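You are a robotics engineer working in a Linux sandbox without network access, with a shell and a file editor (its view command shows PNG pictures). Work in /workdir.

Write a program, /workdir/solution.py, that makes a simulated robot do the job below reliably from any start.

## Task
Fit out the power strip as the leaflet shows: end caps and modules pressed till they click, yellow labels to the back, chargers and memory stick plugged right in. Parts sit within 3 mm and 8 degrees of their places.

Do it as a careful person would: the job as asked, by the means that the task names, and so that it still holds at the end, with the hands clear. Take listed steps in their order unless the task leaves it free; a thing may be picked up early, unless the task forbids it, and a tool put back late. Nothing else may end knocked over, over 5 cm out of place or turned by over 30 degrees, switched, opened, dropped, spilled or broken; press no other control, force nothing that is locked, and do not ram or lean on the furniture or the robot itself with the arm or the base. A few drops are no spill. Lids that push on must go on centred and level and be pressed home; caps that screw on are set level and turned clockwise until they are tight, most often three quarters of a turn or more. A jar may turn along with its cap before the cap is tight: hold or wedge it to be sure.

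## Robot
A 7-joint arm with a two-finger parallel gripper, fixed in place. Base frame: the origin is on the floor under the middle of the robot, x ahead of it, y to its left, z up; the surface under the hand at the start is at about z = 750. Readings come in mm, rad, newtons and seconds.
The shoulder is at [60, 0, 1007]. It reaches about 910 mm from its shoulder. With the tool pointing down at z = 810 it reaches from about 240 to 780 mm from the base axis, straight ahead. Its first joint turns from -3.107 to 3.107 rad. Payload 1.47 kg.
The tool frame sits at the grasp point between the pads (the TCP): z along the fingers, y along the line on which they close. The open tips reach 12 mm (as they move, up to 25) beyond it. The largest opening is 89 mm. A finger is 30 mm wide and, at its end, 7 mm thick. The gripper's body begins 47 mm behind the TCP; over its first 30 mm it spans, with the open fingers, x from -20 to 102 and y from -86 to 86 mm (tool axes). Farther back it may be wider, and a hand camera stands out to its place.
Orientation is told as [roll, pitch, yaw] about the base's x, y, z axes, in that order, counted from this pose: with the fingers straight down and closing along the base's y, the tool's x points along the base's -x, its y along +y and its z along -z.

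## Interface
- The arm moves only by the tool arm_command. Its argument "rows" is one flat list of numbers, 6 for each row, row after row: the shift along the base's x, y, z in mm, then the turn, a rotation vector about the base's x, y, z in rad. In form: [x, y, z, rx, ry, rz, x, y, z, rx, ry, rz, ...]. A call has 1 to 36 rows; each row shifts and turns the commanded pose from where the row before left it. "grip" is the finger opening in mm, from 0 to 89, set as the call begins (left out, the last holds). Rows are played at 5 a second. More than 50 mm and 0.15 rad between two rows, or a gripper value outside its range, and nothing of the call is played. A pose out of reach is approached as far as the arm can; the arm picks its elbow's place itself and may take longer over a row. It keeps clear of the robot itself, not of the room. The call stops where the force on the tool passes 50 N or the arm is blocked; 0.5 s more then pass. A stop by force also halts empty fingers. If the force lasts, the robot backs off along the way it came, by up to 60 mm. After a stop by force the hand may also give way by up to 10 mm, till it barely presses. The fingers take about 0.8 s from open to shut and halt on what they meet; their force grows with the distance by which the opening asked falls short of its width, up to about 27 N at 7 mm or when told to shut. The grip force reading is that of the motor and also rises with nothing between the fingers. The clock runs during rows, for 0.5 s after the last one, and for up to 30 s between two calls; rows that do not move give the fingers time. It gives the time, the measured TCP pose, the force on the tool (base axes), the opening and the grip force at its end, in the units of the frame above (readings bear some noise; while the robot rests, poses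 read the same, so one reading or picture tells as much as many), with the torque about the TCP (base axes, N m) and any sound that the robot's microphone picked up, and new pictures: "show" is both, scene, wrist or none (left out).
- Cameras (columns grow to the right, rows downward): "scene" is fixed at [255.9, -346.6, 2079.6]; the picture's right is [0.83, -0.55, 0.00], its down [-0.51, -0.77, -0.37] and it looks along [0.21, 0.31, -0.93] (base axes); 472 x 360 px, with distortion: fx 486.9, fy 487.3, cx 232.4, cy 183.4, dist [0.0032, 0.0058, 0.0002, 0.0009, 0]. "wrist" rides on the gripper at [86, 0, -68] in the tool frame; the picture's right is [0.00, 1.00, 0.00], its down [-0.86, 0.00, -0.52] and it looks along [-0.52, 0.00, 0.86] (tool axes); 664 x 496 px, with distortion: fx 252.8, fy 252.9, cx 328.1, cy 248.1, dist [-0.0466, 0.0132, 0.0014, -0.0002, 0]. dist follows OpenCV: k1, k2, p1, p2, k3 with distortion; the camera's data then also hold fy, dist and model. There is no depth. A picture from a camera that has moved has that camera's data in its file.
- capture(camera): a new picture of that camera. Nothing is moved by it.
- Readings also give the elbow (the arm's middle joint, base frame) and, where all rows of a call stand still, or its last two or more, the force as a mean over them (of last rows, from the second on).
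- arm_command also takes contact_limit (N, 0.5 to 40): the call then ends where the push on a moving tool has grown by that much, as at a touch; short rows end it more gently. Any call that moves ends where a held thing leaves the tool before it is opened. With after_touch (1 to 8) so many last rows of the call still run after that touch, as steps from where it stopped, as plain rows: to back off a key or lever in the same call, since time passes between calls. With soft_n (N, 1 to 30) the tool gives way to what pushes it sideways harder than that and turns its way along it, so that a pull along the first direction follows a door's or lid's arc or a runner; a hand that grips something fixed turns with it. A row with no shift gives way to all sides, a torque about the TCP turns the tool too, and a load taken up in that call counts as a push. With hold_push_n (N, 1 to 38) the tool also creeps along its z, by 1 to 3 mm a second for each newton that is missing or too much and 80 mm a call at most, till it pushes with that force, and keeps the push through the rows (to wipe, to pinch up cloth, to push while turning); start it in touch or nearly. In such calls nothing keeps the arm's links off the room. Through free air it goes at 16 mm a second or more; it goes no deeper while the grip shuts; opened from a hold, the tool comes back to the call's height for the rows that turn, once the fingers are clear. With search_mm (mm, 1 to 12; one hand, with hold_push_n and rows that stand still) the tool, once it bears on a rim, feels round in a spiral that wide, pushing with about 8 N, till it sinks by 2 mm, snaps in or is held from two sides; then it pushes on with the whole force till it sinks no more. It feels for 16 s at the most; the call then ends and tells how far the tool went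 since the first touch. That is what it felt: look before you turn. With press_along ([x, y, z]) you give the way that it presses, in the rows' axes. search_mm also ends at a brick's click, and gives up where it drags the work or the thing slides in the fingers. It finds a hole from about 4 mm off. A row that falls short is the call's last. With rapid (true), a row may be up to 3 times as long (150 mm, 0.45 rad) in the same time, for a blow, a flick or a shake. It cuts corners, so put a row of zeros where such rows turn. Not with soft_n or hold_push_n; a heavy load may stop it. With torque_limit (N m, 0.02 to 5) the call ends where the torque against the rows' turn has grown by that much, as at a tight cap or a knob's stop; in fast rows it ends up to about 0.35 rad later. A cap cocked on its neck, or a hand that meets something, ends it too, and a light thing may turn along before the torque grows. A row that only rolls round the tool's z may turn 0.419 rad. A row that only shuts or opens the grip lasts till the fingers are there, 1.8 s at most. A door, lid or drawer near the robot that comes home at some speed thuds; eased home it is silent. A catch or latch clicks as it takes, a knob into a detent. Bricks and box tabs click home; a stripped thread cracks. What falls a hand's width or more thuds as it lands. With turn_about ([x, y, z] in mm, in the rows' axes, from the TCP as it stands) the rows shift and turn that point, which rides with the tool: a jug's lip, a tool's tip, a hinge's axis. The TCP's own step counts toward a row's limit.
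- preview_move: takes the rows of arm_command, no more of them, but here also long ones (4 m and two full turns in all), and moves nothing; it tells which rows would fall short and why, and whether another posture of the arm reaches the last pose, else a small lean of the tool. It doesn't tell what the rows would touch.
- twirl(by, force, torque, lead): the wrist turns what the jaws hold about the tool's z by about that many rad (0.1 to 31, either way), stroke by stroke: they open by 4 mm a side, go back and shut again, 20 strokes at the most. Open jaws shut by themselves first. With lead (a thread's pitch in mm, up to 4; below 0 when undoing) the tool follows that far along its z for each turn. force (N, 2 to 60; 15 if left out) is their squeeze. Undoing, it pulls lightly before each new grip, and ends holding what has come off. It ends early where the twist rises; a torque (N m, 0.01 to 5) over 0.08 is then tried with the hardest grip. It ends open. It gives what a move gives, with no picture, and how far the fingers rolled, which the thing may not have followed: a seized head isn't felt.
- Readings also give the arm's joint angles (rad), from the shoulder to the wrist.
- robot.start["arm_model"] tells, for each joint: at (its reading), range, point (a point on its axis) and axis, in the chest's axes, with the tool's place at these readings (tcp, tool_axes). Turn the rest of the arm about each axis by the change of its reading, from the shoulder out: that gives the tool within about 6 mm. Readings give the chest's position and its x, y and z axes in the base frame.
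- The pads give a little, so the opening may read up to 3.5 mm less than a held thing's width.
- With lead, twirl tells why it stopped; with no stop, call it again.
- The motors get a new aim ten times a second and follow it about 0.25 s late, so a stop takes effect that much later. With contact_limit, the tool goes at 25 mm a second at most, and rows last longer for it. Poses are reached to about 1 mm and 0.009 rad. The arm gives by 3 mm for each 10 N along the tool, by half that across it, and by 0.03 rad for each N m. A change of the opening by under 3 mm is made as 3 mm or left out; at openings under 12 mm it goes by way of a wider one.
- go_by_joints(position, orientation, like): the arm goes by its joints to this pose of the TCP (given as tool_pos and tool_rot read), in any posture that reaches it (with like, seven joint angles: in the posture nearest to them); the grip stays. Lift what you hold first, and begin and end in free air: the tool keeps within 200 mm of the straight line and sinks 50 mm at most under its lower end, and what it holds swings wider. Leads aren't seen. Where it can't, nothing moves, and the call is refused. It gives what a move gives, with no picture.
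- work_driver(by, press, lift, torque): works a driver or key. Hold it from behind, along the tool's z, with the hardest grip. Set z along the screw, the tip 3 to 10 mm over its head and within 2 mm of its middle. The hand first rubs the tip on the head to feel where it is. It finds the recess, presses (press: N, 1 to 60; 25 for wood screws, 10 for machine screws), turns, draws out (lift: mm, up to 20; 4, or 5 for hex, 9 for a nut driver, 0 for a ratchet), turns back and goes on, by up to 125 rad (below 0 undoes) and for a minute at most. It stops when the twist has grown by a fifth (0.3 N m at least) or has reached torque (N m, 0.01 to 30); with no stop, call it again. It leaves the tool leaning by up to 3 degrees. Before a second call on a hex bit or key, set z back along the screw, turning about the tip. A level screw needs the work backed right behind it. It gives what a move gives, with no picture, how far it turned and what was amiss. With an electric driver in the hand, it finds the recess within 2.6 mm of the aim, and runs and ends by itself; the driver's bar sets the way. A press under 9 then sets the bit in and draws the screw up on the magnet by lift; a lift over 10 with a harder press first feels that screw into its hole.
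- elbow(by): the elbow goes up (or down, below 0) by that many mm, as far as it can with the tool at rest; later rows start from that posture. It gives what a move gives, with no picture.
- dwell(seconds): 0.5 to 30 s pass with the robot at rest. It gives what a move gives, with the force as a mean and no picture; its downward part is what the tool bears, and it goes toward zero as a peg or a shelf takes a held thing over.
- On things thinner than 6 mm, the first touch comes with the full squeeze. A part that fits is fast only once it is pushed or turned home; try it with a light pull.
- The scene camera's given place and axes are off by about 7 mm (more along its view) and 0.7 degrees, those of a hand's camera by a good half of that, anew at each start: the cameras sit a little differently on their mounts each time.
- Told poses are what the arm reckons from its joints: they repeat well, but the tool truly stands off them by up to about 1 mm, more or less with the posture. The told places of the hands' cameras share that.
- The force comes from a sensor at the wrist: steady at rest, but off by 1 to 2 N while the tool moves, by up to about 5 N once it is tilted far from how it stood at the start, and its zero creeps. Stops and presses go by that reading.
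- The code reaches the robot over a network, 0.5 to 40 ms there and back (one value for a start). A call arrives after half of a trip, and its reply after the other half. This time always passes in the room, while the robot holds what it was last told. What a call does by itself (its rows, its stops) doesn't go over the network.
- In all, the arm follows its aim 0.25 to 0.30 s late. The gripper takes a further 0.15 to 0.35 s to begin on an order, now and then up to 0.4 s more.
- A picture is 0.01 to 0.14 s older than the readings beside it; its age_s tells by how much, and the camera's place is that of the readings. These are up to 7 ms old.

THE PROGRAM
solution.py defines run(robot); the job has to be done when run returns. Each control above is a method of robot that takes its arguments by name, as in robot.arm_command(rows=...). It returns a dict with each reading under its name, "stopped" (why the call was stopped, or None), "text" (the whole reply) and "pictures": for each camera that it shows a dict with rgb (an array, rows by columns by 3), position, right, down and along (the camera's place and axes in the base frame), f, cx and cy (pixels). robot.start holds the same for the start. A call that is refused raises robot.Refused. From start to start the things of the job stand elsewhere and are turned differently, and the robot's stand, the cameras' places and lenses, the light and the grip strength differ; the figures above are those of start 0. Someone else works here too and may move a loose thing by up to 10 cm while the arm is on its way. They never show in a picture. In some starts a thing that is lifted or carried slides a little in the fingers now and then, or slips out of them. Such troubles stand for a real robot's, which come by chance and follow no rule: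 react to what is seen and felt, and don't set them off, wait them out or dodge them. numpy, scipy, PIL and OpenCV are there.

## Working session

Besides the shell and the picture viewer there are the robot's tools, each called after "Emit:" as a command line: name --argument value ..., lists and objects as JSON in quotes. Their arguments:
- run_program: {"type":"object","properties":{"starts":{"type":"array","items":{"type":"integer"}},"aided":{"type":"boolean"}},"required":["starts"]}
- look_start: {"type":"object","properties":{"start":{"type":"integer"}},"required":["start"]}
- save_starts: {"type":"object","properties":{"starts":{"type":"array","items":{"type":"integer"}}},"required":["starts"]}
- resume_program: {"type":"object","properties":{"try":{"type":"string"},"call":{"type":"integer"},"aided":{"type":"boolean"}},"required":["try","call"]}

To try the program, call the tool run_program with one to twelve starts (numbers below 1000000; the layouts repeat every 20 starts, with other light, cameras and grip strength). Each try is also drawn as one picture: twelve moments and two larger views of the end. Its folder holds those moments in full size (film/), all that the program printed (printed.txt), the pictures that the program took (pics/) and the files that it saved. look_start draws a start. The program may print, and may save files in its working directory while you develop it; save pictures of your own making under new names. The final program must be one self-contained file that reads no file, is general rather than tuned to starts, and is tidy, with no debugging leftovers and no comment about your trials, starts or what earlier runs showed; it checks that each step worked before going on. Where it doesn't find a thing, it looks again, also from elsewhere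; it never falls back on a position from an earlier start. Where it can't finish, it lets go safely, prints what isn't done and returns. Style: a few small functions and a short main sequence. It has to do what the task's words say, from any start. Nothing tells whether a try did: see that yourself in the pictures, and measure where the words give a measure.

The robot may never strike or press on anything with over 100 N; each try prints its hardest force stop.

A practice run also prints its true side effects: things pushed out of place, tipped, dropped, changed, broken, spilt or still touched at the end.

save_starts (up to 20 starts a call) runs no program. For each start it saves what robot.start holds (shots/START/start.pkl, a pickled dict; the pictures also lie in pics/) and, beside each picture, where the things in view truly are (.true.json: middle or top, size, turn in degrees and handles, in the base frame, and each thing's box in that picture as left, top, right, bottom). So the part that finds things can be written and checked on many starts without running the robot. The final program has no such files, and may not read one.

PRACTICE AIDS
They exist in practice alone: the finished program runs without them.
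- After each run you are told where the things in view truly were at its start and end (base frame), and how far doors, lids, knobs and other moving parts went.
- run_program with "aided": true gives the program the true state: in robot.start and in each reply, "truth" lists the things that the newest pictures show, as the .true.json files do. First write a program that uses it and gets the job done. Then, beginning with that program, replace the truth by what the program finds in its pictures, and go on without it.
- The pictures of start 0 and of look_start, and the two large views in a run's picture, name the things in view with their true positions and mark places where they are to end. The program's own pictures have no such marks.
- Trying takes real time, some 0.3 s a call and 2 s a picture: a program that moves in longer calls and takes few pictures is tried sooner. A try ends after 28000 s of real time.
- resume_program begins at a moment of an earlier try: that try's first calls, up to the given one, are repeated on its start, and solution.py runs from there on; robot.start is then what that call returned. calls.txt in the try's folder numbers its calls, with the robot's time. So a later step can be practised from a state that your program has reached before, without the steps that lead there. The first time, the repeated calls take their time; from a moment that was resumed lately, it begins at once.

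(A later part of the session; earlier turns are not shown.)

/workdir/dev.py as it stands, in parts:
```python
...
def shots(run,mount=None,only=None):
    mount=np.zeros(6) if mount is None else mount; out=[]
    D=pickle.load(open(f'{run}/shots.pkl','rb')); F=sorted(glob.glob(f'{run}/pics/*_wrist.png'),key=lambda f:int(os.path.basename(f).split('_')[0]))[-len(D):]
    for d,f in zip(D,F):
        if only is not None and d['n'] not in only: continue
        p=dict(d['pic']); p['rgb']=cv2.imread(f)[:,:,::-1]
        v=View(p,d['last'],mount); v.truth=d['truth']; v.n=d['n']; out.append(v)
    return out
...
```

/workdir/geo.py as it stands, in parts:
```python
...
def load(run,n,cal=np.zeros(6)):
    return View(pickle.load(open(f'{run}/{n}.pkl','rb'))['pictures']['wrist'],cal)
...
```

Emit:
run_program --starts '[0,1,2,3,4,5,6,7,8,9,10,11]' --aided true

```text
start 0: the program ran to its end; ended at 612 s after 307 calls; force stops 0; side effects: none; picture: runs/011_start0/film.png
truly, at the start (base frame, mm): power strip middle [586.0, 2.0, 771.0], turned -81.0 degrees; end cap middle [566.0, -240.0, 776.0], turned -97.0 degrees; end cap middle [566.0, -325.0, 776.0], turned -80.0 degrees; switch module middle [619.0, 327.0, 773.0], turned -80.0 degrees; white socket module middle [627.0, 249.0, 773.0], turned -90.0 degrees; orange socket module middle [610.0, 404.0, 773.0], turned -75.0 degrees; usb module middle [538.0, 288.0, 773.0], turned -87.0 degrees; network module middle [526.0, 397.0, 773.0], turned -79.0 degrees; video module middle [562.0, 229.0, 764.0], turned -104.0 degrees; blank module middle [532.0, 343.0, 773.0], turned -82.0 degrees; white charger middle [653.0, -295.0, 791.0], turned -90.0 degrees; black charger middle [653.0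, -225.0, 791.0], turned -90.0 degrees; memory stick middle [653.0, -367.0, 791.0], turned -90.0 degrees; parts tray middle [599.0, 325.0, 755.0], turned -84.0 degrees; leaflet middle [861.0, 98.0, 883.0], turned -83.0 degrees; spray head middle [816.0, -236.0, 884.0], turned -71.0 degrees
truly, at the end (base frame, mm): power strip middle [585.0, 2.0, 771.0], turned -80.0 degrees; end cap middle [607.0, -128.0, 781.0], turned -80.0 degrees; end cap middle [563.0, 131.0, 781.0], turned -80.0 degrees; switch module middle [570.0, 93.0, 784.0], turned -80.0 degrees; white socket module middle [577.0, 48.0, 784.0], turned -80.0 degrees; orange socket module middle [585.0, 3.0, 784.0], turned -80.0 degrees; usb module middle [591.0, -32.0, 783.0], turned -80.0 degrees; network module middle [594.0, -55.0, 784.0], turned -80.0 degrees; video module middle [598.0, -78.0, 784.0], turned -80.0 degrees; blank module middle [602.0, -100.0, 784.0], turned -80.0 degrees; white charger middle [577.0, 48.0, 819.0], turned -80.0 degrees; black charger middle [585.0, 2.0, 819.0], turned -80.0 degrees; memory stick middle [591.0, -31.0, 819.0], turned -80.0 degrees; spray head middle [816.0, -236.0, 884.0], turned -71.0 degrees; spray trigger middle [826.0, -265.0, 960.0], turned to -0.0 degrees (shut 0.0, open 19.0); leaflet middle [861.0, 98.0, 883.0], turned -83.0 degrees
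truly, parts that move: spray trigger turns from 0 (shut) to 19 (open) degrees: -0 at the start, -0 to -0 on the way, -0 at the end; spray nozzle turns from 0 (shut) to 90 (open) degrees: 0 at the start, 0 to 0 on the way, 0 at the end
left end cap: it is not seen in its place; looking again
orange socket module: it can't be found; looking again
The strip is fitted out.

start 1: the program ran to its end; ended at 711 s after 367 calls; force stops 0; side effects: none; picture: runs/011_start1/film.png
truly, at the start (base frame, mm): power strip middle [620.0, 60.0, 771.0], turned -90.0 degrees; end cap middle [585.0, -225.0, 776.0], turned -84.0 degrees; end cap middle [604.0, -308.0, 776.0], turned -67.0 degrees; switch module middle [685.0, 365.0, 773.0], turned -86.0 degrees; white socket module middle [685.0, 287.0, 773.0], turned -96.0 degrees; orange socket module middle [685.0, 443.0, 773.0], turned -81.0 degrees; usb module middle [600.0, 335.0, 773.0], turned -93.0 degrees; network module middle [600.0, 445.0, 773.0], turned -85.0 degrees; video module middle [526.0, 155.0, 760.0], turned 17.0 degrees; blank module middle [600.0, 390.0, 773.0], turned -88.0 degrees; white charger middle [682.0, -259.0, 791.0], turned -77.0 degrees; black charger middle [667.0, -191.0, 791.0], turned -77.0 degrees; memory stick middle [699.0, -329.0, 791.0], turned -77.0 degrees; parts tray middle [658.0, -265.0, 763.0], turned -77.0 degrees; spray head middle [866.0, -186.0, 884.0], turned -71.0 degrees; spray trigger middle [876.0, -215.0, 960.0], turned to -0.0 degrees (shut 0.0, open 19.0)
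truly, at the end (base frame, mm): power strip middle [619.0, 59.0, 771.0], turned -90.0 degrees; end cap middle [620.0, -72.0, 781.0], turned -89.0 degrees; end cap middle [619.0, 191.0, 781.0], turned -90.0 degrees; switch module middle [619.0, 152.0, 784.0], turned -90.0 degrees; white socket module middle [619.0, 106.0, 784.0], turned -90.0 degrees; orange socket module middle [619.0, 60.0, 784.0], turned -90.0 degrees; usb module middle [620.0, 26.0, 783.0], turned -89.0 degrees; network module middle [620.0, 2.0, 784.0], turned -90.0 degrees; video module middle [620.0, -21.0, 784.0], turned -90.0 degrees; blank module middle [620.0, -44.0, 785.0], turned -90.0 degrees; white charger middle [619.0, 106.0, 819.0], turned -90.0 degrees; black charger middle [619.0, 60.0, 819.0], turned -90.0 degrees; memory stick middle [620.0, 26.0, 819.0], turned -89.0 degrees; spray head middle [866.0, -186.0, 884.0], turned -71.0 degrees; leaflet middle [902.0, 150.0, 883.0], turned -88.0 degrees; spray trigger middle [876.0, -215.0, 960.0], turned to -0.0 degrees (shut 0.0, open 19.0)
truly, parts that move: spray trigger turns from 0 (shut) to 19 (open) degrees: -0 at the start, -0 to -0 on the way, -0 at the end; spray nozzle turns from 0 (shut) to 90 (open) degrees: 0 at the start, 0 to 0 on the way, 0 at the end
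video module: it slipped out of the fingers; looking again
blank module: it is not where it was; looking again
The strip is fitted out.

start 2: the program ran to its end; ended at 583 s after 303 calls; force stops 0; side effects: none; picture: runs/011_start2/film.png
truly, at the start (base frame, mm): power strip middle [520.0, 60.0, 771.0], turned -90.0 degrees; end cap middle [483.0, -222.0, 776.0], turned -109.0 degrees; end cap middle [465.0, -305.0, 776.0], turned -92.0 degrees; switch module middle [557.0, 379.0, 773.0], turned -91.0 degrees; white socket module middle [550.0, 301.0, 773.0], turned -101.0 degrees; orange socket module middle [563.0, 457.0, 773.0], turned -86.0 degrees; usb module middle [469.0, 356.0, 773.0], turned -98.0 degrees; network module middle [478.0, 466.0, 773.0], turned -90.0 degrees; video module middle [476.0, 297.0, 764.0], turned 82.0 degrees; blank module middle [474.0, 411.0, 773.0], turned -93.0 degrees; white charger middle [556.0, -295.0, 791.0], turned -102.0 degrees; black charger middle [572.0, -227.0, 791.0], turned -102.0 degrees; memory stick middle [541.0, -365.0, 791.0], turned -102.0 degrees; parts tray middle [537.0, 381.0, 755.0], turned -95.0 degrees
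truly, at the end (base frame, mm): power strip middle [518.0, 59.0, 771.0], turned -90.0 degrees; end cap middle [517.0, -72.0, 781.0], turned -90.0 degrees; end cap middle [518.0, 191.0, 781.0], turned -90.0 degrees; switch module middle [518.0, 152.0, 784.0], turned -90.0 degrees; white socket module middle [518.0, 106.0, 784.0], turned -90.0 degrees; orange socket module middle [518.0, 60.0, 784.0], turned -91.0 degrees; usb module middle [518.0, 26.0, 784.0], turned -90.0 degrees; network module middle [518.0, 2.0, 784.0], turned -90.0 degrees; video module middle [518.0, -21.0, 784.0], turned -90.0 degrees; blank module middle [518.0, -44.0, 784.0], turned -90.0 degrees; white charger middle [518.0, 106.0, 819.0], turned -90.0 degrees; black charger middle [518.0, 60.0, 819.0], turned -91.0 degrees; memory stick middle [435.0, 67.0, 754.0], turned -92.0 degrees; parts tray middle [532.0, -289.0, 763.0], turned -103.0 degrees; spray head middle [766.0, -186.0, 884.0], turned -71.0 degrees; spray trigger middle [776.0, -215.0, 960.0], turned to -0.0 degrees (shut 0.0, open 19.0)
truly, parts that move: spray trigger turns from 0 (shut) to 19 (open) degrees: -0 at the start, -0 to -0 on the way, -0 at the end; spray nozzle turns from 0 (shut) to 90 (open) degrees: 0 at the start, 0 to 0 on the way, 0 at the end
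memory stick: it slipped out of the fingers; looking again
memory stick: there is no way to take hold of it; looking again
memory stick: it is not where it was; looking again
memory stick: there is no way to take hold of it; looking again
memory stick: there is no way to take hold of it; looking again
    ^^^^^^^^^^^^^^^^^^^^^^^^^^^^^^^
RuntimeError: dev limit

start 3: the program ran to its end; ended at 558 s after 283 calls; force stops 0; side effects: rail video is still touched; picture: runs/011_start3/film.png
truly, at the start (base frame, mm): power strip middle [520.0, 60.0, 771.0], turned -90.0 degrees; end cap middle [518.0, -198.0, 776.0], turned -101.0 degrees; end cap middle [511.0, -282.0, 776.0], turned -84.0 degrees; switch module middle [585.0, 365.0, 773.0], turned -86.0 degrees; white socket module middle [585.0, 287.0, 773.0], turned -96.0 degrees; orange socket module middle [585.0, 443.0, 773.0], turned -81.0 degrees; usb module middle [500.0, 335.0, 773.0], turned -93.0 degrees; network module middle [500.0, 445.0, 773.0], turned -85.0 degrees; video module middle [404.0, 168.0, 760.0], turned -101.0 degrees; blank module middle [500.0, 390.0, 773.0], turned -88.0 degrees; white charger middle [600.0, -259.0, 791.0], turned -94.0 degrees; black charger middle [605.0, -189.0, 791.0], turned -94.0 degrees; memory stick middle [595.0, -331.0, 791.0], turned -94.0 degrees; spray head middle [766.0, -186.0, 884.0], turned -71.0 degrees; parts tray middle [575.0, -257.0, 763.0], turned -94.0 degrees; spray trigger middle [776.0, -215.0, 960.0], turned to -0.0 degrees (shut 0.0, open 19.0)
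truly, at the end (base frame, mm): power strip middle [519.0, 60.0, 771.0], turned -90.0 degrees; end cap middle [519.0, -72.0, 781.0], turned -90.0 degrees; end cap middle [519.0, 191.0, 781.0], turned -90.0 degrees; switch module middle [519.0, 152.0, 784.0], turned -90.0 degrees; white socket module middle [519.0, 106.0, 784.0], turned -90.0 degrees; orange socket module middle [519.0, 60.0, 784.0], turned -90.0 degrees; usb module middle [519.0, 26.0, 784.0], turned -89.0 degrees; network module middle [520.0, 3.0, 783.0], turned -90.0 degrees; video module middle [436.0, -22.0, 837.0], turned -65.0 degrees; blank module middle [500.0, 390.0, 773.0], turned -88.0 degrees; black charger middle [605.0, -189.0, 791.0], turned -94.0 degrees; memory stick middle [595.0, -331.0, 791.0], turned -94.0 degrees; parts tray middle [575.0, -257.0, 763.0], turned -94.0 degrees; spray bottle middle [764.0, -181.0, 850.0], turned -71.0 degrees; spray head middle [766.0, -186.0, 884.0], turned -71.0 degrees; leaflet middle [794.0, 172.0, 883.0], turned -86.0 degrees
truly, parts that move: spray trigger turns from 0 (shut) to 19 (open) degrees: -0 at the start, -0 to -0 on the way, -0 at the end
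video module: the arm fell short of a pose; looking again
video module: the arm fell short of a pose; looking again
video module: the arm fell short of a pose; looking again
video module: the arm fell short of a pose; looking again
video module: the arm fell short of a pose; looking again
    ^^^^^^^^^^^^^^^^^^^^^^^^^^^^^^^
RuntimeError: dev limit

start 4: the program ran to its end; ended at 605 s after 295 calls; force stops 0; side effects: none; picture: runs/011_start4/film.png
truly, at the start (base frame, mm): power strip middle [545.0, -51.0, 771.0], turned -74.0 degrees; end cap middle [497.0, -318.0, 776.0], turned -106.0 degrees; end cap middle [483.0, -402.0, 776.0], turned -89.0 degrees; switch module middle [585.0, 265.0, 773.0], turned -86.0 degrees; white socket module middle [585.0, 187.0, 773.0], turned -96.0 degrees; orange socket module middle [585.0, 343.0, 773.0], turned -81.0 degrees; usb module middle [500.0, 235.0, 773.0], turned -93.0 degrees; network module middle [500.0, 345.0, 773.0], turned -85.0 degrees; video module middle [425.0, 159.0, 760.0], turned 27.0 degrees; blank module middle [500.0, 290.0, 773.0], turned -88.0 degrees; white charger middle [574.0, -386.0, 791.0], turned -99.0 degrees; black charger middle [585.0, -317.0, 791.0], turned -99.0 degrees; memory stick middle [562.0, -458.0, 791.0], turned -99.0 degrees; parts tray middle [565.0, 265.0, 755.0], turned -90.0 degrees
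truly, at the end (base frame, mm): power strip middle [543.0, -51.0, 771.0], turned -74.0 degrees; end cap middle [580.0, -177.0, 781.0], turned -73.0 degrees; end cap middle [506.0, 75.0, 781.0], turned -73.0 degrees; switch module middle [517.0, 37.0, 784.0], turned -73.0 degrees; white socket module middle [530.0, -6.0, 784.0], turned -74.0 degrees; orange socket module middle [543.0, -50.0, 784.0], turned -73.0 degrees; usb module middle [553.0, -83.0, 783.0], turned -74.0 degrees; network module middle [559.0, -106.0, 784.0], turned -74.0 degrees; video module middle [566.0, -128.0, 784.0], turned -74.0 degrees; blank module middle [572.0, -150.0, 784.0], turned -74.0 degrees; white charger middle [530.0, -7.0, 819.0], turned -74.0 degrees; black charger middle [543.0, -50.0, 819.0], turned -73.0 degrees; memory stick middle [553.0, -84.0, 818.0], turned -73.0 degrees; spray head middle [766.0, -286.0, 884.0], turned -71.0 degrees; spray trigger middle [776.0, -315.0, 960.0], turned to -0.0 degrees (shut 0.0, open 19.0); leaflet middle [797.0, 66.0, 883.0], turned -93.0 degrees
truly, parts that move: spray trigger turns from 0 (shut) to 19 (open) degrees: -0 at the start, -0 to -0 on the way, -0 at the end; spray nozzle turns from 0 (shut) to 90 (open) degrees: 0 at the start, 0 to 0 on the way, 0 at the end
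The strip is fitted out.

start 5: the program ran to its end; ended at 639 s after 343 calls; force stops 0; side effects: none; picture: runs/011_start5/film.png
truly, at the start (base frame, mm): power strip middle [570.0, 110.0, 771.0], turned -90.0 degrees; end cap middle [513.0, -149.0, 776.0], turned -91.0 degrees; end cap middle [523.0, -233.0, 776.0], turned -74.0 degrees; switch module middle [635.0, 415.0, 773.0], turned -86.0 degrees; white socket module middle [635.0, 337.0, 773.0], turned -96.0 degrees; orange socket module middle [635.0, 493.0, 773.0], turned -81.0 degrees; usb module middle [550.0, 385.0, 773.0], turned -93.0 degrees; network module middle [550.0, 495.0, 773.0], turned -85.0 degrees; video module middle [440.0, 218.0, 760.0], turned -75.0 degrees; blank module middle [550.0, 440.0, 773.0], turned -88.0 degrees; white charger middle [606.0, -194.0, 791.0], turned -84.0 degrees; black charger middle [598.0, -124.0, 791.0], turned -84.0 degrees; memory stick middle [614.0, -265.0, 791.0], turned -84.0 degrees; parts tray middle [615.0, 415.0, 755.0], turned -90.0 degrees
truly, at the end (base frame, mm): power strip middle [567.0, 109.0, 771.0], turned -90.0 degrees; end cap middle [568.0, -22.0, 781.0], turned -90.0 degrees; end cap middle [567.0, 240.0, 780.0], turned -90.0 degrees; switch module middle [567.0, 201.0, 784.0], turned -90.0 degrees; white socket module middle [567.0, 156.0, 784.0], turned -89.0 degrees; orange socket module middle [567.0, 110.0, 784.0], turned -90.0 degrees; usb module middle [568.0, 75.0, 783.0], turned -90.0 degrees; network module middle [568.0, 52.0, 783.0], turned -90.0 degrees; video module middle [568.0, 29.0, 784.0], turned -90.0 degrees; blank module middle [568.0, 5.0, 785.0], turned -90.0 degrees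; white charger middle [567.0, 156.0, 819.0], turned -89.0 degrees; black charger middle [567.0, 110.0, 819.0], turned -90.0 degrees; memory stick middle [568.0, 75.0, 819.0], turned -90.0 degrees; spray head middle [816.0, -136.0, 884.0], turned -71.0 degrees; parts tray middle [581.0, -197.0, 763.0], turned -84.0 degrees; spray bottle middle [814.0, -131.0, 850.0], turned -71.0 degrees
truly, parts that move: spray nozzle turns from 0 (shut) to 90 (open) degrees: 0 at the start, 0 to 0 on the way, 0 at the end
The strip is fitted out.

start 6: the program ran to its end; ended at 364 s after 160 calls; force stops 0; side effects: rail end0 is still touched; picture: runs/011_start6/film.png
truly, at the start (base frame, mm): power strip middle [520.0, 110.0, 771.0], turned -90.0 degrees; end cap middle [520.0, -131.0, 776.0], turned -99.0 degrees; end cap middle [517.0, -216.0, 776.0], turned -82.0 degrees; switch module middle [585.0, 415.0, 773.0], turned -86.0 degrees; white socket module middle [585.0, 337.0, 773.0], turned -96.0 degrees; orange socket module middle [585.0, 493.0, 773.0], turned -81.0 degrees; usb module middle [500.0, 385.0, 773.0], turned -93.0 degrees; network module middle [500.0, 495.0, 773.0], turned -85.0 degrees; video module middle [422.0, 226.0, 760.0], turned 83.0 degrees; blank module middle [500.0, 440.0, 773.0], turned -88.0 degrees; white charger middle [605.0, -190.0, 791.0], turned -92.0 degrees; black charger middle [608.0, -120.0, 791.0], turned -92.0 degrees; memory stick middle [602.0, -262.0, 791.0], turned -92.0 degrees; parts tray middle [580.0, -189.0, 763.0], turned -92.0 degrees; spray head middle [766.0, -136.0, 884.0], turned -71.0 degrees; spray bottle middle [764.0, -131.0, 850.0], turned -71.0 degrees
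truly, at the end (base frame, mm): power strip middle [520.0, 110.0, 771.0], turned -90.0 degrees; end cap middle [521.0, 241.0, 826.0], turned -90.0 degrees; end cap middle [520.0, 241.0, 781.0], turned -90.0 degrees; switch module middle [585.0, 415.0, 773.0], turned -86.0 degrees; white socket module middle [585.0, 337.0, 773.0], turned -96.0 degrees; orange socket module middle [585.0, 493.0, 773.0], turned -81.0 degrees; usb module middle [500.0, 385.0, 773.0], turned -93.0 degrees; network module middle [500.0, 495.0, 773.0], turned -85.0 degrees; video module middle [422.0, 226.0, 760.0], turned 83.0 degrees; blank module middle [500.0, 440.0, 773.0], turned -88.0 degrees; white charger middle [605.0, -190.0, 791.0], turned -92.0 degrees; black charger middle [608.0, -120.0, 791.0], turned -92.0 degrees; memory stick middle [602.0, -262.0, 791.0], turned -92.0 degrees; parts tray middle [565.0, 415.0, 755.0], turned -90.0 degrees; leaflet middle [790.0, 177.0, 883.0], turned -91.0 degrees; parts tray middle [580.0, -189.0, 763.0], turned -92.0 degrees
truly, parts that move: spray trigger turns from 0 (shut) to 19 (open) degrees: -0 at the start, -0 to -0 on the way, -0 at the end
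left end cap: it is not seen in its place; looking again
left end cap: the hand met something on its way; looking again
left end cap: the hand met something on its way; looking again
left end cap: the hand met something on its way; looking again
left end cap: the hand met something on its way; looking again
    ^^^^^^^^^^^^^^^^^^^^^^^^^^^^^^^
RuntimeError: dev limit

start 7: the program ran to its end; ended at 520 s after 266 calls; force stops 0; side effects: rail video is still touched; picture: runs/011_start7/film.png
truly, at the start (base frame, mm): power strip middle [520.0, 10.0, 771.0], turned -90.0 degrees; end cap middle [484.0, -272.0, 776.0], turned -104.0 degrees; end cap middle [473.0, -356.0, 776.0], turned -87.0 degrees; switch module middle [585.0, 315.0, 773.0], turned -86.0 degrees; white socket module middle [585.0, 237.0, 773.0], turned -96.0 degrees; orange socket module middle [585.0, 393.0, 773.0], turned -81.0 degrees; usb module middle [500.0, 285.0, 773.0], turned -93.0 degrees; network module middle [500.0, 395.0, 773.0], turned -85.0 degrees; video module middle [382.0, 255.0, 760.0], turned 150.0 degrees; blank module middle [500.0, 340.0, 773.0], turned -88.0 degrees; white charger middle [563.0, -337.0, 791.0], turned -97.0 degrees; black charger middle [572.0, -268.0, 791.0], turned -97.0 degrees; memory stick middle [554.0, -409.0, 791.0], turned -97.0 degrees; parts tray middle [565.0, 315.0, 755.0], turned -90.0 degrees
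truly, at the end (base frame, mm): power strip middle [520.0, 10.0, 771.0], turned -90.0 degrees; end cap middle [520.0, -121.0, 781.0], turned -90.0 degrees; end cap middle [520.0, 141.0, 781.0], turned -90.0 degrees; switch module middle [520.0, 102.0, 784.0], turned -89.0 degrees; white socket module middle [520.0, 56.0, 784.0], turned -90.0 degrees; orange socket module middle [520.0, 10.0, 784.0], turned -90.0 degrees; usb module middle [520.0, -24.0, 784.0], turned -90.0 degrees; network module middle [520.0, -48.0, 784.0], turned -90.0 degrees; video module middle [436.0, -76.0, 833.0], turned -72.0 degrees; blank module middle [500.0, 340.0, 773.0], turned -88.0 degrees; black charger middle [572.0, -268.0, 791.0], turned -97.0 degrees; parts tray middle [539.0, -334.0, 763.0], turned -97.0 degrees; spray bottle middle [764.0, -231.0, 850.0], turned -71.0 degrees; spray head middle [766.0, -236.0, 884.0], turned -71.0 degrees; leaflet middle [817.0, 68.0, 883.0], turned -97.0 degrees; parts tray middle [565.0, 315.0, 755.0], turned -90.0 degrees
truly, parts that move: spray trigger turns from 0 (shut) to 19 (open) degrees: -0 at the start, -0 to -0 on the way, -0 at the end
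video module: the arm fell short of a pose; looking again
video module: the arm fell short of a pose; looking again
video module: it can't be found; looking again
video module: the arm fell short of a pose; looking again
video module: the arm fell short of a pose; looking again
    ^^^^^^^^^^^^^^^^^^^^^^^^^^^^^^^
RuntimeError: dev limit

start 8: the program ran to its end; ended at 608 s after 307 calls; force stops 0; side effects: none; picture: runs/011_start8/film.png
truly, at the start (base frame, mm): power strip middle [584.0, 39.0, 771.0], turned 47.0 degrees; end cap middle [524.0, -211.0, 776.0], turned -97.0 degrees; end cap middle [524.0, -296.0, 776.0], turned -80.0 degrees; switch module middle [635.0, 365.0, 773.0], turned -86.0 degrees; white socket module middle [635.0, 287.0, 773.0], turned -96.0 degrees; orange socket module middle [635.0, 443.0, 773.0], turned -81.0 degrees; usb module middle [550.0, 335.0, 773.0], turned -93.0 degrees; network module middle [550.0, 445.0, 773.0], turned -85.0 degrees; video module middle [446.0, 255.0, 760.0], turned 161.0 degrees; blank module middle [550.0, 390.0, 773.0], turned -88.0 degrees; white charger middle [611.0, -266.0, 791.0], turned -90.0 degrees; black charger middle [611.0, -196.0, 791.0], turned -90.0 degrees; memory stick middle [611.0, -338.0, 791.0], turned -90.0 degrees; parts tray middle [586.0, -266.0, 763.0], turned -90.0 degrees; spray head middle [816.0, -186.0, 884.0], turned -71.0 degrees; spray trigger middle [826.0, -215.0, 960.0], turned to -0.0 degrees (shut 0.0, open 19.0)
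truly, at the end (base frame, mm): power strip middle [584.0, 39.0, 771.0], turned 47.0 degrees; end cap middle [673.0, 135.0, 781.0], turned 47.0 degrees; end cap middle [494.0, -57.0, 781.0], turned 47.0 degrees; switch module middle [521.0, -29.0, 784.0], turned 47.0 degrees; white socket module middle [552.0, 5.0, 784.0], turned 47.0 degrees; orange socket module middle [583.0, 38.0, 783.0], turned 47.0 degrees; usb module middle [607.0, 64.0, 783.0], turned 47.0 degrees; network module middle [623.0, 81.0, 784.0], turned 47.0 degrees; video module middle [638.0, 98.0, 784.0], turned 47.0 degrees; blank module middle [655.0, 115.0, 784.0], turned 47.0 degrees; white charger middle [552.0, 5.0, 819.0], turned 47.0 degrees; black charger middle [584.0, 39.0, 819.0], turned 47.0 degrees; memory stick middle [607.0, 63.0, 819.0], turned 46.0 degrees; leaflet middle [855.0, 110.0, 883.0], turned -86.0 degrees; spray head middle [816.0, -186.0, 884.0], turned -71.0 degrees; spray bottle middle [814.0, -181.0, 850.0], turned -71.0 degrees
truly, parts that move: spray trigger turns from 0 (shut) to 19 (open) degrees: -0 at the start, -0 to -0 on the way, -0 at the end
The strip is fitted out.

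start 9: the program ran to its end; ended at 532 s after 277 calls; force stops 0; side effects: none; picture: runs/011_start9/film.png
truly, at the start (base frame, mm): power strip middle [540.0, -30.0, 771.0], turned -99.0 degrees; end cap middle [509.0, -299.0, 776.0], turned -109.0 degrees; end cap middle [491.0, -383.0, 776.0], turned -92.0 degrees; switch module middle [561.0, 311.0, 773.0], turned -75.0 degrees; white socket module middle [575.0, 235.0, 773.0], turned -85.0 degrees; orange socket module middle [547.0, 388.0, 773.0], turned -70.0 degrees; usb module middle [483.0, 266.0, 773.0], turned -82.0 degrees; network module middle [463.0, 375.0, 773.0], turned -74.0 degrees; video module middle [414.0, 178.0, 760.0], turned 0.0 degrees; blank module middle [473.0, 321.0, 773.0], turned -77.0 degrees; white charger middle [583.0, -371.0, 791.0], turned -102.0 degrees; black charger middle [597.0, -302.0, 791.0], turned -102.0 degrees; memory stick middle [568.0, -441.0, 791.0], turned -102.0 degrees; parts tray middle [541.0, 308.0, 755.0], turned -79.0 degrees
truly, at the end (base frame, mm): power strip middle [540.0, -30.0, 771.0], turned -99.0 degrees; end cap middle [518.0, -159.0, 781.0], turned -99.0 degrees; end cap middle [561.0, 99.0, 781.0], turned -100.0 degrees; switch module middle [555.0, 61.0, 784.0], turned -100.0 degrees; white socket module middle [547.0, 16.0, 784.0], turned -100.0 degrees; orange socket module middle [540.0, -29.0, 784.0], turned -99.0 degrees; usb module middle [534.0, -63.0, 783.0], turned -99.0 degrees; network module middle [531.0, -86.0, 784.0], turned -99.0 degrees; video module middle [527.0, -110.0, 784.0], turned -100.0 degrees; blank module middle [523.0, -132.0, 783.0], turned -99.0 degrees; white charger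 middle [547.0, 16.0, 819.0], turned -100.0 degrees; black charger middle [540.0, -29.0, 819.0], turned -99.0 degrees; memory stick middle [535.0, -63.0, 819.0], turned -98.0 degrees; spray head middle [766.0, -286.0, 884.0], turned -71.0 degrees; leaflet middle [812.0, 23.0, 883.0], turned -87.0 degrees; spray trigger middle [776.0, -315.0, 960.0], turned to -0.0 degrees (shut 0.0, open 19.0)
truly, parts that move: spray trigger turns from 0 (shut) to 19 (open) degrees: -0 at the start, -0 to -0 on the way, -0 at the end; spray nozzle turns from 0 (shut) to 90 (open) degrees: 0 at the start, 0 to 0 on the way, 0 at the end
The strip is fitted out.

start 10: the program ran to its end; ended at 564 s after 296 calls; force stops 0; side effects: none; picture: runs/011_start10/film.png
truly, at the start (base frame, mm): power strip middle [570.0, 110.0, 771.0], turned -90.0 degrees; end cap middle [543.0, -143.0, 776.0], turned -113.0 degrees; end cap middle [519.0, -225.0, 776.0], turned -96.0 degrees; switch module middle [635.0, 415.0, 773.0], turned -86.0 degrees; white socket module middle [635.0, 337.0, 773.0], turned -96.0 degrees; orange socket module middle [635.0, 493.0, 773.0], turned -81.0 degrees; usb module middle [550.0, 385.0, 773.0], turned -93.0 degrees; network module middle [550.0, 495.0, 773.0], turned -85.0 degrees; video module middle [450.0, 176.0, 760.0], turned -62.0 degrees; blank module middle [550.0, 440.0, 773.0], turned -88.0 degrees; white charger middle [611.0, -220.0, 791.0], turned -106.0 degrees; black charger middle [631.0, -153.0, 791.0], turned -106.0 degrees; memory stick middle [592.0, -289.0, 791.0], turned -106.0 degrees; parts tray middle [587.0, -213.0, 763.0], turned -106.0 degrees; spray head middle [816.0, -136.0, 884.0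], turned -71.0 degrees; spray trigger middle [826.0, -165.0, 960.0], turned to -0.0 degrees (shut 0.0, open 19.0)
truly, at the end (base frame, mm): power strip middle [570.0, 109.0, 771.0], turned -90.0 degrees; end cap middle [569.0, -22.0, 781.0], turned -90.0 degrees; end cap middle [570.0, 240.0, 781.0], turned -90.0 degrees; switch module middle [570.0, 202.0, 784.0], turned -90.0 degrees; white socket module middle [570.0, 156.0, 784.0], turned -90.0 degrees; orange socket module middle [570.0, 110.0, 784.0], turned -90.0 degrees; usb module middle [570.0, 76.0, 783.0], turned -90.0 degrees; network module middle [570.0, 52.0, 783.0], turned -90.0 degrees; video module middle [570.0, 29.0, 784.0], turned -90.0 degrees; blank module middle [570.0, 6.0, 784.0], turned -89.0 degrees; white charger middle [570.0, 156.0, 819.0], turned -90.0 degrees; black charger middle [570.0, 110.0, 819.0], turned -90.0 degrees; memory stick middle [570.0, 75.0, 819.0], turned -91.0 degrees; spray head middle [816.0, -136.0, 884.0], turned -71.0 degrees; leaflet middle [877.0, 167.0, 883.0], turned -100.0 degrees; spray bottle middle [814.0, -131.0, 850.0], turned -71.0 degrees
truly, parts that move: spray trigger turns from 0 (shut) to 19 (open) degrees: -0 at the start, -0 to -0 on the way, -0 at the end
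The strip is fitted out.

start 11: the program ran to its end; ended at 556 s after 270 calls; force stops 0; side effects: none; picture: runs/011_start11/film.png
truly, at the start (base frame, mm): power strip middle [547.0, 0.0, 771.0], turned 101.0 degrees; end cap middle [511.0, -244.0, 776.0], turned -101.0 degrees; end cap middle [505.0, -329.0, 776.0], turned -84.0 degrees; switch module middle [585.0, 315.0, 773.0], turned -86.0 degrees; white socket module middle [585.0, 237.0, 773.0], turned -96.0 degrees; orange socket module middle [585.0, 393.0, 773.0], turned -81.0 degrees; usb module middle [500.0, 285.0, 773.0], turned -93.0 degrees; network module middle [500.0, 395.0, 773.0], turned -85.0 degrees; video module middle [421.0, 242.0, 760.0], turned -174.0 degrees; blank module middle [500.0, 340.0, 773.0], turned -88.0 degrees; white charger middle [594.0, -306.0, 791.0], turned -94.0 degrees; black charger middle [599.0, -236.0, 791.0], turned -94.0 degrees; memory stick middle [589.0, -377.0, 791.0], turned -94.0 degrees; parts tray middle [569.0, -304.0, 763.0], turned -94.0 degrees; spray head middle [766.0, -236.0, 884.0], turned -71.0 degrees; spray trigger middle [776.0, -265.0, 960.0], turned to -0.0 degrees (shut 0.0, open 19.0)
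truly, at the end (base frame, mm): power strip middle [546.0, 0.0, 771.0], turned 101.0 degrees; end cap middle [522.0, 129.0, 781.0], turned 100.0 degrees; end cap middle [570.0, -129.0, 781.0], turned 101.0 degrees; switch module middle [563.0, -91.0, 784.0], turned 101.0 degrees; white socket module middle [555.0, -46.0, 784.0], turned 101.0 degrees; orange socket module middle [547.0, -1.0, 784.0], turned 101.0 degrees; usb module middle [540.0, 33.0, 783.0], turned 100.0 degrees; network module middle [536.0, 56.0, 784.0], turned 101.0 degrees; video module middle [532.0, 79.0, 784.0], turned 100.0 degrees; blank module middle [528.0, 102.0, 784.0], turned 101.0 degrees; white charger middle [555.0, -46.0, 819.0], turned 101.0 degrees; black charger middle [547.0, -1.0, 819.0], turned 101.0 degrees; memory stick middle [540.0, 33.0, 819.0], turned 100.0 degrees; leaflet middle [799.0, 73.0, 883.0], turned -89.0 degrees; spray head middle [766.0, -236.0, 884.0], turned -71.0 degrees; parts tray middle [565.0, 315.0, 755.0], turned -90.0 degrees
truly, parts that move: spray trigger turns from 0 (shut) to 19 (open) degrees: -0 at the start, -0 to -0 on the way, -0 at the end
The strip is fitted out.
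```

```bash
cd /workdir
for s in 3 7; do grep -B3 -m1 'TROUBLE the arm fell' runs/011_start$s/log.txt | cut -c1-260; grep -m1 'grasp video' runs/011_start$s/log.txt; done; grep -h '^@.* check' runs/011_start*/log.txt | awk '{n=$3; for(i=4;i<=7;i++) if ($i ~ /^0\.[0-9]+$/ || $i=="1.0") {a[n]=a[n]" "$i; break}} END{for(k in a) print k,a[k]}'; grep -h '^@.* inserted' runs/011_start*/log.txt | grep False | grep -v blank | cut -c1-80; grep -h 'slipped' -B2 runs/011_start[12]/log.txt | cut -c1-150
```

```text
   #173 t363 p[353.9, 247.6, 827.0] r[0.002, 0.004, -2.44] F[-0.6, -0.4, -0.5] op 44.9 {'contact_limit': 25} 
   #174 t364 p[354.8, 247.8, 866.1] r[0.002, 0.004, -2.442] F[-0.7, -0.7, -0.7] op 44.9  
   #175 t368 p[437.0, -25.3, 869.4] r[0.0, 0.0, 2.007] F[-0.9, -0.4, -0.4] op 44.9  ['out of reach, approached as far as the arm can: row 14 (row 14: joint 6, 7 at its end (1 is at the shoulder); short by 4.0 mm and 0.035 rad)']
@175 TROUBLE the arm fell short of a pose
@137 grasp video module [365.47 257.29 758.52] w 40 tcp [22.52 -0.    8.  ] z [-1.  0. -0.] x [ 0. -0. -1.]
   #172 t375 p[379.8, -218.7, 827.7] r[0.004, 0.0, 2.548] F[0.4, -0.5, -0.3] op 44.9 {'contact_limit': 25} 
   #173 t376 p[379.9, -219.0, 865.9] r[0.004, 0.0, 2.548] F[0.4, -0.6, -0.2] op 44.9  
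   #174 t378 p[438.2, -82.3, 869.7] r[0.0, 0.005, 1.885] F[0.3, -0.3, 0.3] op 44.9  ['out of reach, approached as far as the arm can: row 6 (row 6: joint 6, 7 at its end (1 is at the shoulder); short by 16.0 mm and 0.07 rad)']
@174 TROUBLE the arm fell short of a pose
@137 grasp video module [ 389.63 -225.51  758.52] w 45 tcp [-26.92   0.    28.78] z [ 0.98  0.   -0.17] x [-0.17  0.   -0.98]
orange  0.82 0.83 0.86 0.87 0.86 0.84 0.85 0.96 0.84 0.84 0.85 0.94 0.89 0.85 0.94
switch  0.71 0.69 0.7 0.75 0.71 0.73 0.76 0.79 0.69 0.62 0.77 0.73 0.77
left  0.32 0.98 0.43 0.39 0.37 0.46 0.38 0.43 0.38 0.67 0.33 0.42 0.41 0.41
network  0.69 0.64 0.7 0.75 0.57 0.55 0.54 0.69 0.62 0.66 0.61 0.72 0.61
usb  0.92 0.75 0.79 0.61 0.79 0.79 0.9 0.74 0.75 0.93 0.71
white  0.73 0.87 0.69 0.87 0.7 0.94 0.75 0.84 0.71 0.87 0.7 0.66 0.75 0.74 0.66 0.84 0.72 0.83 0.86 0.69 0.7 0.82
right  0.55 0.78 0.42 0.75 0.76 0.73 0.78 0.79 0.85 0.8 0.8
memory  0.78 0.78 0.78 0.78 0.79 0.79 0.75 0.79
blank  0.72 0.74 0.73 0.75 0.6 0.74 0.73 0.79 0.62 0.75 0.78 0.68 0.68 0.73 0.82 0.85 0.61 0.77
video  0.74 0.86 0.78 0.76 0.66 0.76 0.73 0.73 0.77 0.7
black  0.79 0.8 0.85 0.87 0.79 0.82 0.83 0.79 0.75 0.83
@74 inserted switch module False over seat 14.84 room 22.77
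@252 inserted video module False over seat 9.05 room 27.73
@146 inserted network module False over seat 10.3 room 27.37
@87 inserted white socket module False over seat 0.66 room 36.81
@118 inserted orange socket module False over seat 1.77 room 35.23
@36 inserted left end cap False over seat -0.93 room 73.99
@89 inserted switch module False over seat 0.58 room 37.69
@150 inserted orange socket module False over seat 3.33 room 36.18
@195 inserted network module False over seat 11.67 room 39.28
@103 inserted orange socket module False over seat 14.24 room 23.65
@244 inserted white charger False over seat 6.04 room 63.84
@273 inserted black charger False over seat 0.74 room 64.8
@100 inserted orange socket module False over seat 1.7 room 37.22
   #194 t391 p[451.0, 78.8, 859.1] r[0.002, -0.522, -2.944] F[-0.1, 0.6, -0.5] op 44.7  
   #195 t393 p[449.7, 79.2, 829.7] r[0.002, -0.522, -2.944] F[-0.5, 0.7, -0.4] op 34.1 {'contact_limit': 8} ['stopped in row 2: the held thing left th
@195 TROUBLE it slipped out of the fingers
--
   #254 t511 p[540.8, -365.0, 917.0] r[-0.002, 0.009, 1.358] F[-0.7, -0.3, -0.4] op 18.1  
   #255 t514 p[512.2, 25.8, 917.5] r[0.002, 0.0, 1.564] F[-0.5, -0.1, 0.1] op 0.0  ['heard: thud', 'stopped in row 12: the held thing left the tool']
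@255 TROUBLE it slipped out of the fingers
```

```bash
cd /workdir && python - <<'E'
import pickle,numpy as np
np.set_printoptions(suppress=True,precision=2,linewidth=170)
for s in (3,):
    for d in pickle.load(open(f'runs/011_start{s}/shots.pkl','rb')):
        if d['n'] in(3,24) or 120<d['n']<182: print(s,d['n'],np.round(d['last']['tool_pos']),np.array(d['last']['tool_rot']),np.array([v for k,v in d['last'].items() if 'joint' in k][0]),np.round(d['last']['elbow']))
d=pickle.load(open('shots/0/start.pkl','rb')); print([j['range'] for j in d['arm_model']['joints']] if 'joints' in d['arm_model'] else d['arm_model'])
E
f=$(grep -l '^@87 inserted white socket module False' runs/011_start*/log.txt); echo $f; sed -n '/^@.* held white socket/,/^@.* pressed/p' $f | head -9 | cut -c1-230;  grep -h 'not at its place\|TROUBLE it is not where' runs/011_start[12]/log.txt | cut -c1-150
```

```text
3 121 [501. 436. 855.] [-0.01 -0.   -1.48] [ 0.58  0.64  0.26  1.5  -0.18  1.03 -0.78] [ 232.  129. 1213.]
3 128 [519.  -6. 871.] [ 0.   -0.   -1.57] [ 0.07  0.09 -0.08  2.23  0.01  0.82 -1.59] [ 139.    1. 1294.]
3 135 [520.  -7. 860.] [ 0.    0.   -1.55] [ 0.04  0.11 -0.06  2.23  0.01  0.79 -1.61] [ 146.    1. 1292.]
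3 137 [405. 176. 837.] [-0.    0.1   1.39] [ 0.32 -0.02  0.18  2.47 -0.11  0.76  2.33] [ 100.   23. 1301.]
3 145 [361. 254. 817.] [ 0.   -0.1  -2.44] [ 0.49  0.07  0.21  2.42 -0.02  0.74  0.02] [ 118.   44. 1296.]
3 154 [332. 230. 828.] [-0.01  0.96 -2.45] [ 1.04  0.44 -0.35  3.11 -0.07 -1.34  0.15] [ 160.  137. 1252.]
3 162 [362. 254. 831.] [-0.01 -0.53 -2.44] [ 1.2   1.13 -1.    1.36 -2.45 -1.61  2.59] [ 201.  243. 1106.]
3 169 [355. 248. 853.] [ 0.   -0.01 -2.44] [ 1.57  0.66 -1.21  1.98 -2.42 -1.03  2.46] [ 109.  194. 1227.]
3 178 [354. 248. 837.] [ 0.01  0.   -2.44] [ 1.68  1.01 -1.49  2.07 -2.05 -1.25  2.15] [  84.  255. 1159.]
{'at': [1.54462, -0.64734, -1.09502, 2.02057, -0.56933, 1.47306, -2.53143], 'range': [[-3.05433, 3.05433], [-2.02458, 2.05949], [-3.05433, 3.05433], [-0.05236, 3.15905], [-3.05433, 3.05433], [-1.65806, 3.10669], [-3.05433, 3.05433]], 'point': [[60.0, 0.0, 0.0], [60.0, 0.0, 0.0], [55.4, -176.6, 233.7], [102.5, -158.7, 248.2], [411.1, 6.0, 279.6], [411.1, 6.0, 279.6], [473.4, 49.5, 182.6]], 'axis': [[0.0, 0.0, 1.0], [-0.9997, 0.0262, 0.0], [-0.0158, -0.6029, 0.7977], [-0.4393, 0.7208, 0.5361], [0.8157, 0.5701, -0.0981], [-0.5729, 0.8196, -0.0004], [-0.0002, -0.0006, -1.0]], 'slides': [False, False, False, False, False, False, False], 'tcp': [473.3, 49.4, 32.8], 'tool_axes': [[-1.0, 0.0002, 0.0002], [0.0002, 1.0, -0.0006], [-0.0002, -0.0006, -1.0]]}
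runs/011_start4/log.txt
@81 held white socket module 0.81 at [532.1  -4.7 835.9] yaw -73 tilt 1 ERR [ 1.1  0.3 -1.1] dyaw 0.7 ttilt 0 moved [ 0.73  0.39 -0.55] [ 0.15  1.11 -0.05]
@81 track strip 0.8 0.8 [-0.71 -0.6  -0.04] 0.14
   #82 t198 p[531.2, -7.3, 868.6] r[0.002, -0.021, -1.281] F[-0.2, 0.1, -0.4] op 44.8 {'contact_limit': 8} 
   #83 t200 p[530.2, -6.9, 852.3] r[0.002, -0.021, -1.281] F[-0.2, 0.3, -0.1] op 44.8 {'contact_limit': 8} 
   #84 t219 p[530.0, -7.2, 816.3] r[0.0, -0.003, -1.302] F[3.5, -2.6, 6.7] op 44.8 {'hold_push_n': 28, 'search_mm': 3, 'press_along': [0, 0, -1]} ['the tool went since the first touch: [-0.5, -0.5, 0.0]']
   #85 t220 p[529.9, -7.3, 816.4] r[0.002, -0.002, -1.3] F[6.9, -2.5, 0.8] op 44.8  
   #86 t221 p[530.0, -7.3, 816.4] r[0.0, -0.002, -1.3] F[4.2, -1.5, 1.9] op 44.8  
   #87 t222 p[530.0, -7.3, 816.4] r[0.0, -0.002, -1.3] F[5.2, -1.4, -0.1] op 44.8  
@87 inserted white socket module False over seat 0.66 room 36.81
@26 not at its place left end cap 0.1 at [ 604.7 -307.7  776.4] yaw -67 tilt 0 ERR [-7.3 27.3  0.4] dyaw 1.2 ttilt 0
@61 not at its place switch module 0.68 at [684.9 365.1 772.9] yaw -86 tilt 0 ERR [-0.1  0.1 -0.1] dyaw -0.5 ttilt 0
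@272 not at its place blank module 0.0 at [580.3 159.4 773.8] yaw 1 tilt 179 ERR [ -19.7 -230.6    0.8] dyaw 88.8 ttilt 0
@272 TROUBLE it is not where it was
@280 not at its place memory stick 0.0 at [719.2  55.7 779.5] yaw 0 tilt 180 ERR [284.2 -11.3  25.5] dyaw 92.5 ttilt 90
@280 TROUBLE it is not where it was
```

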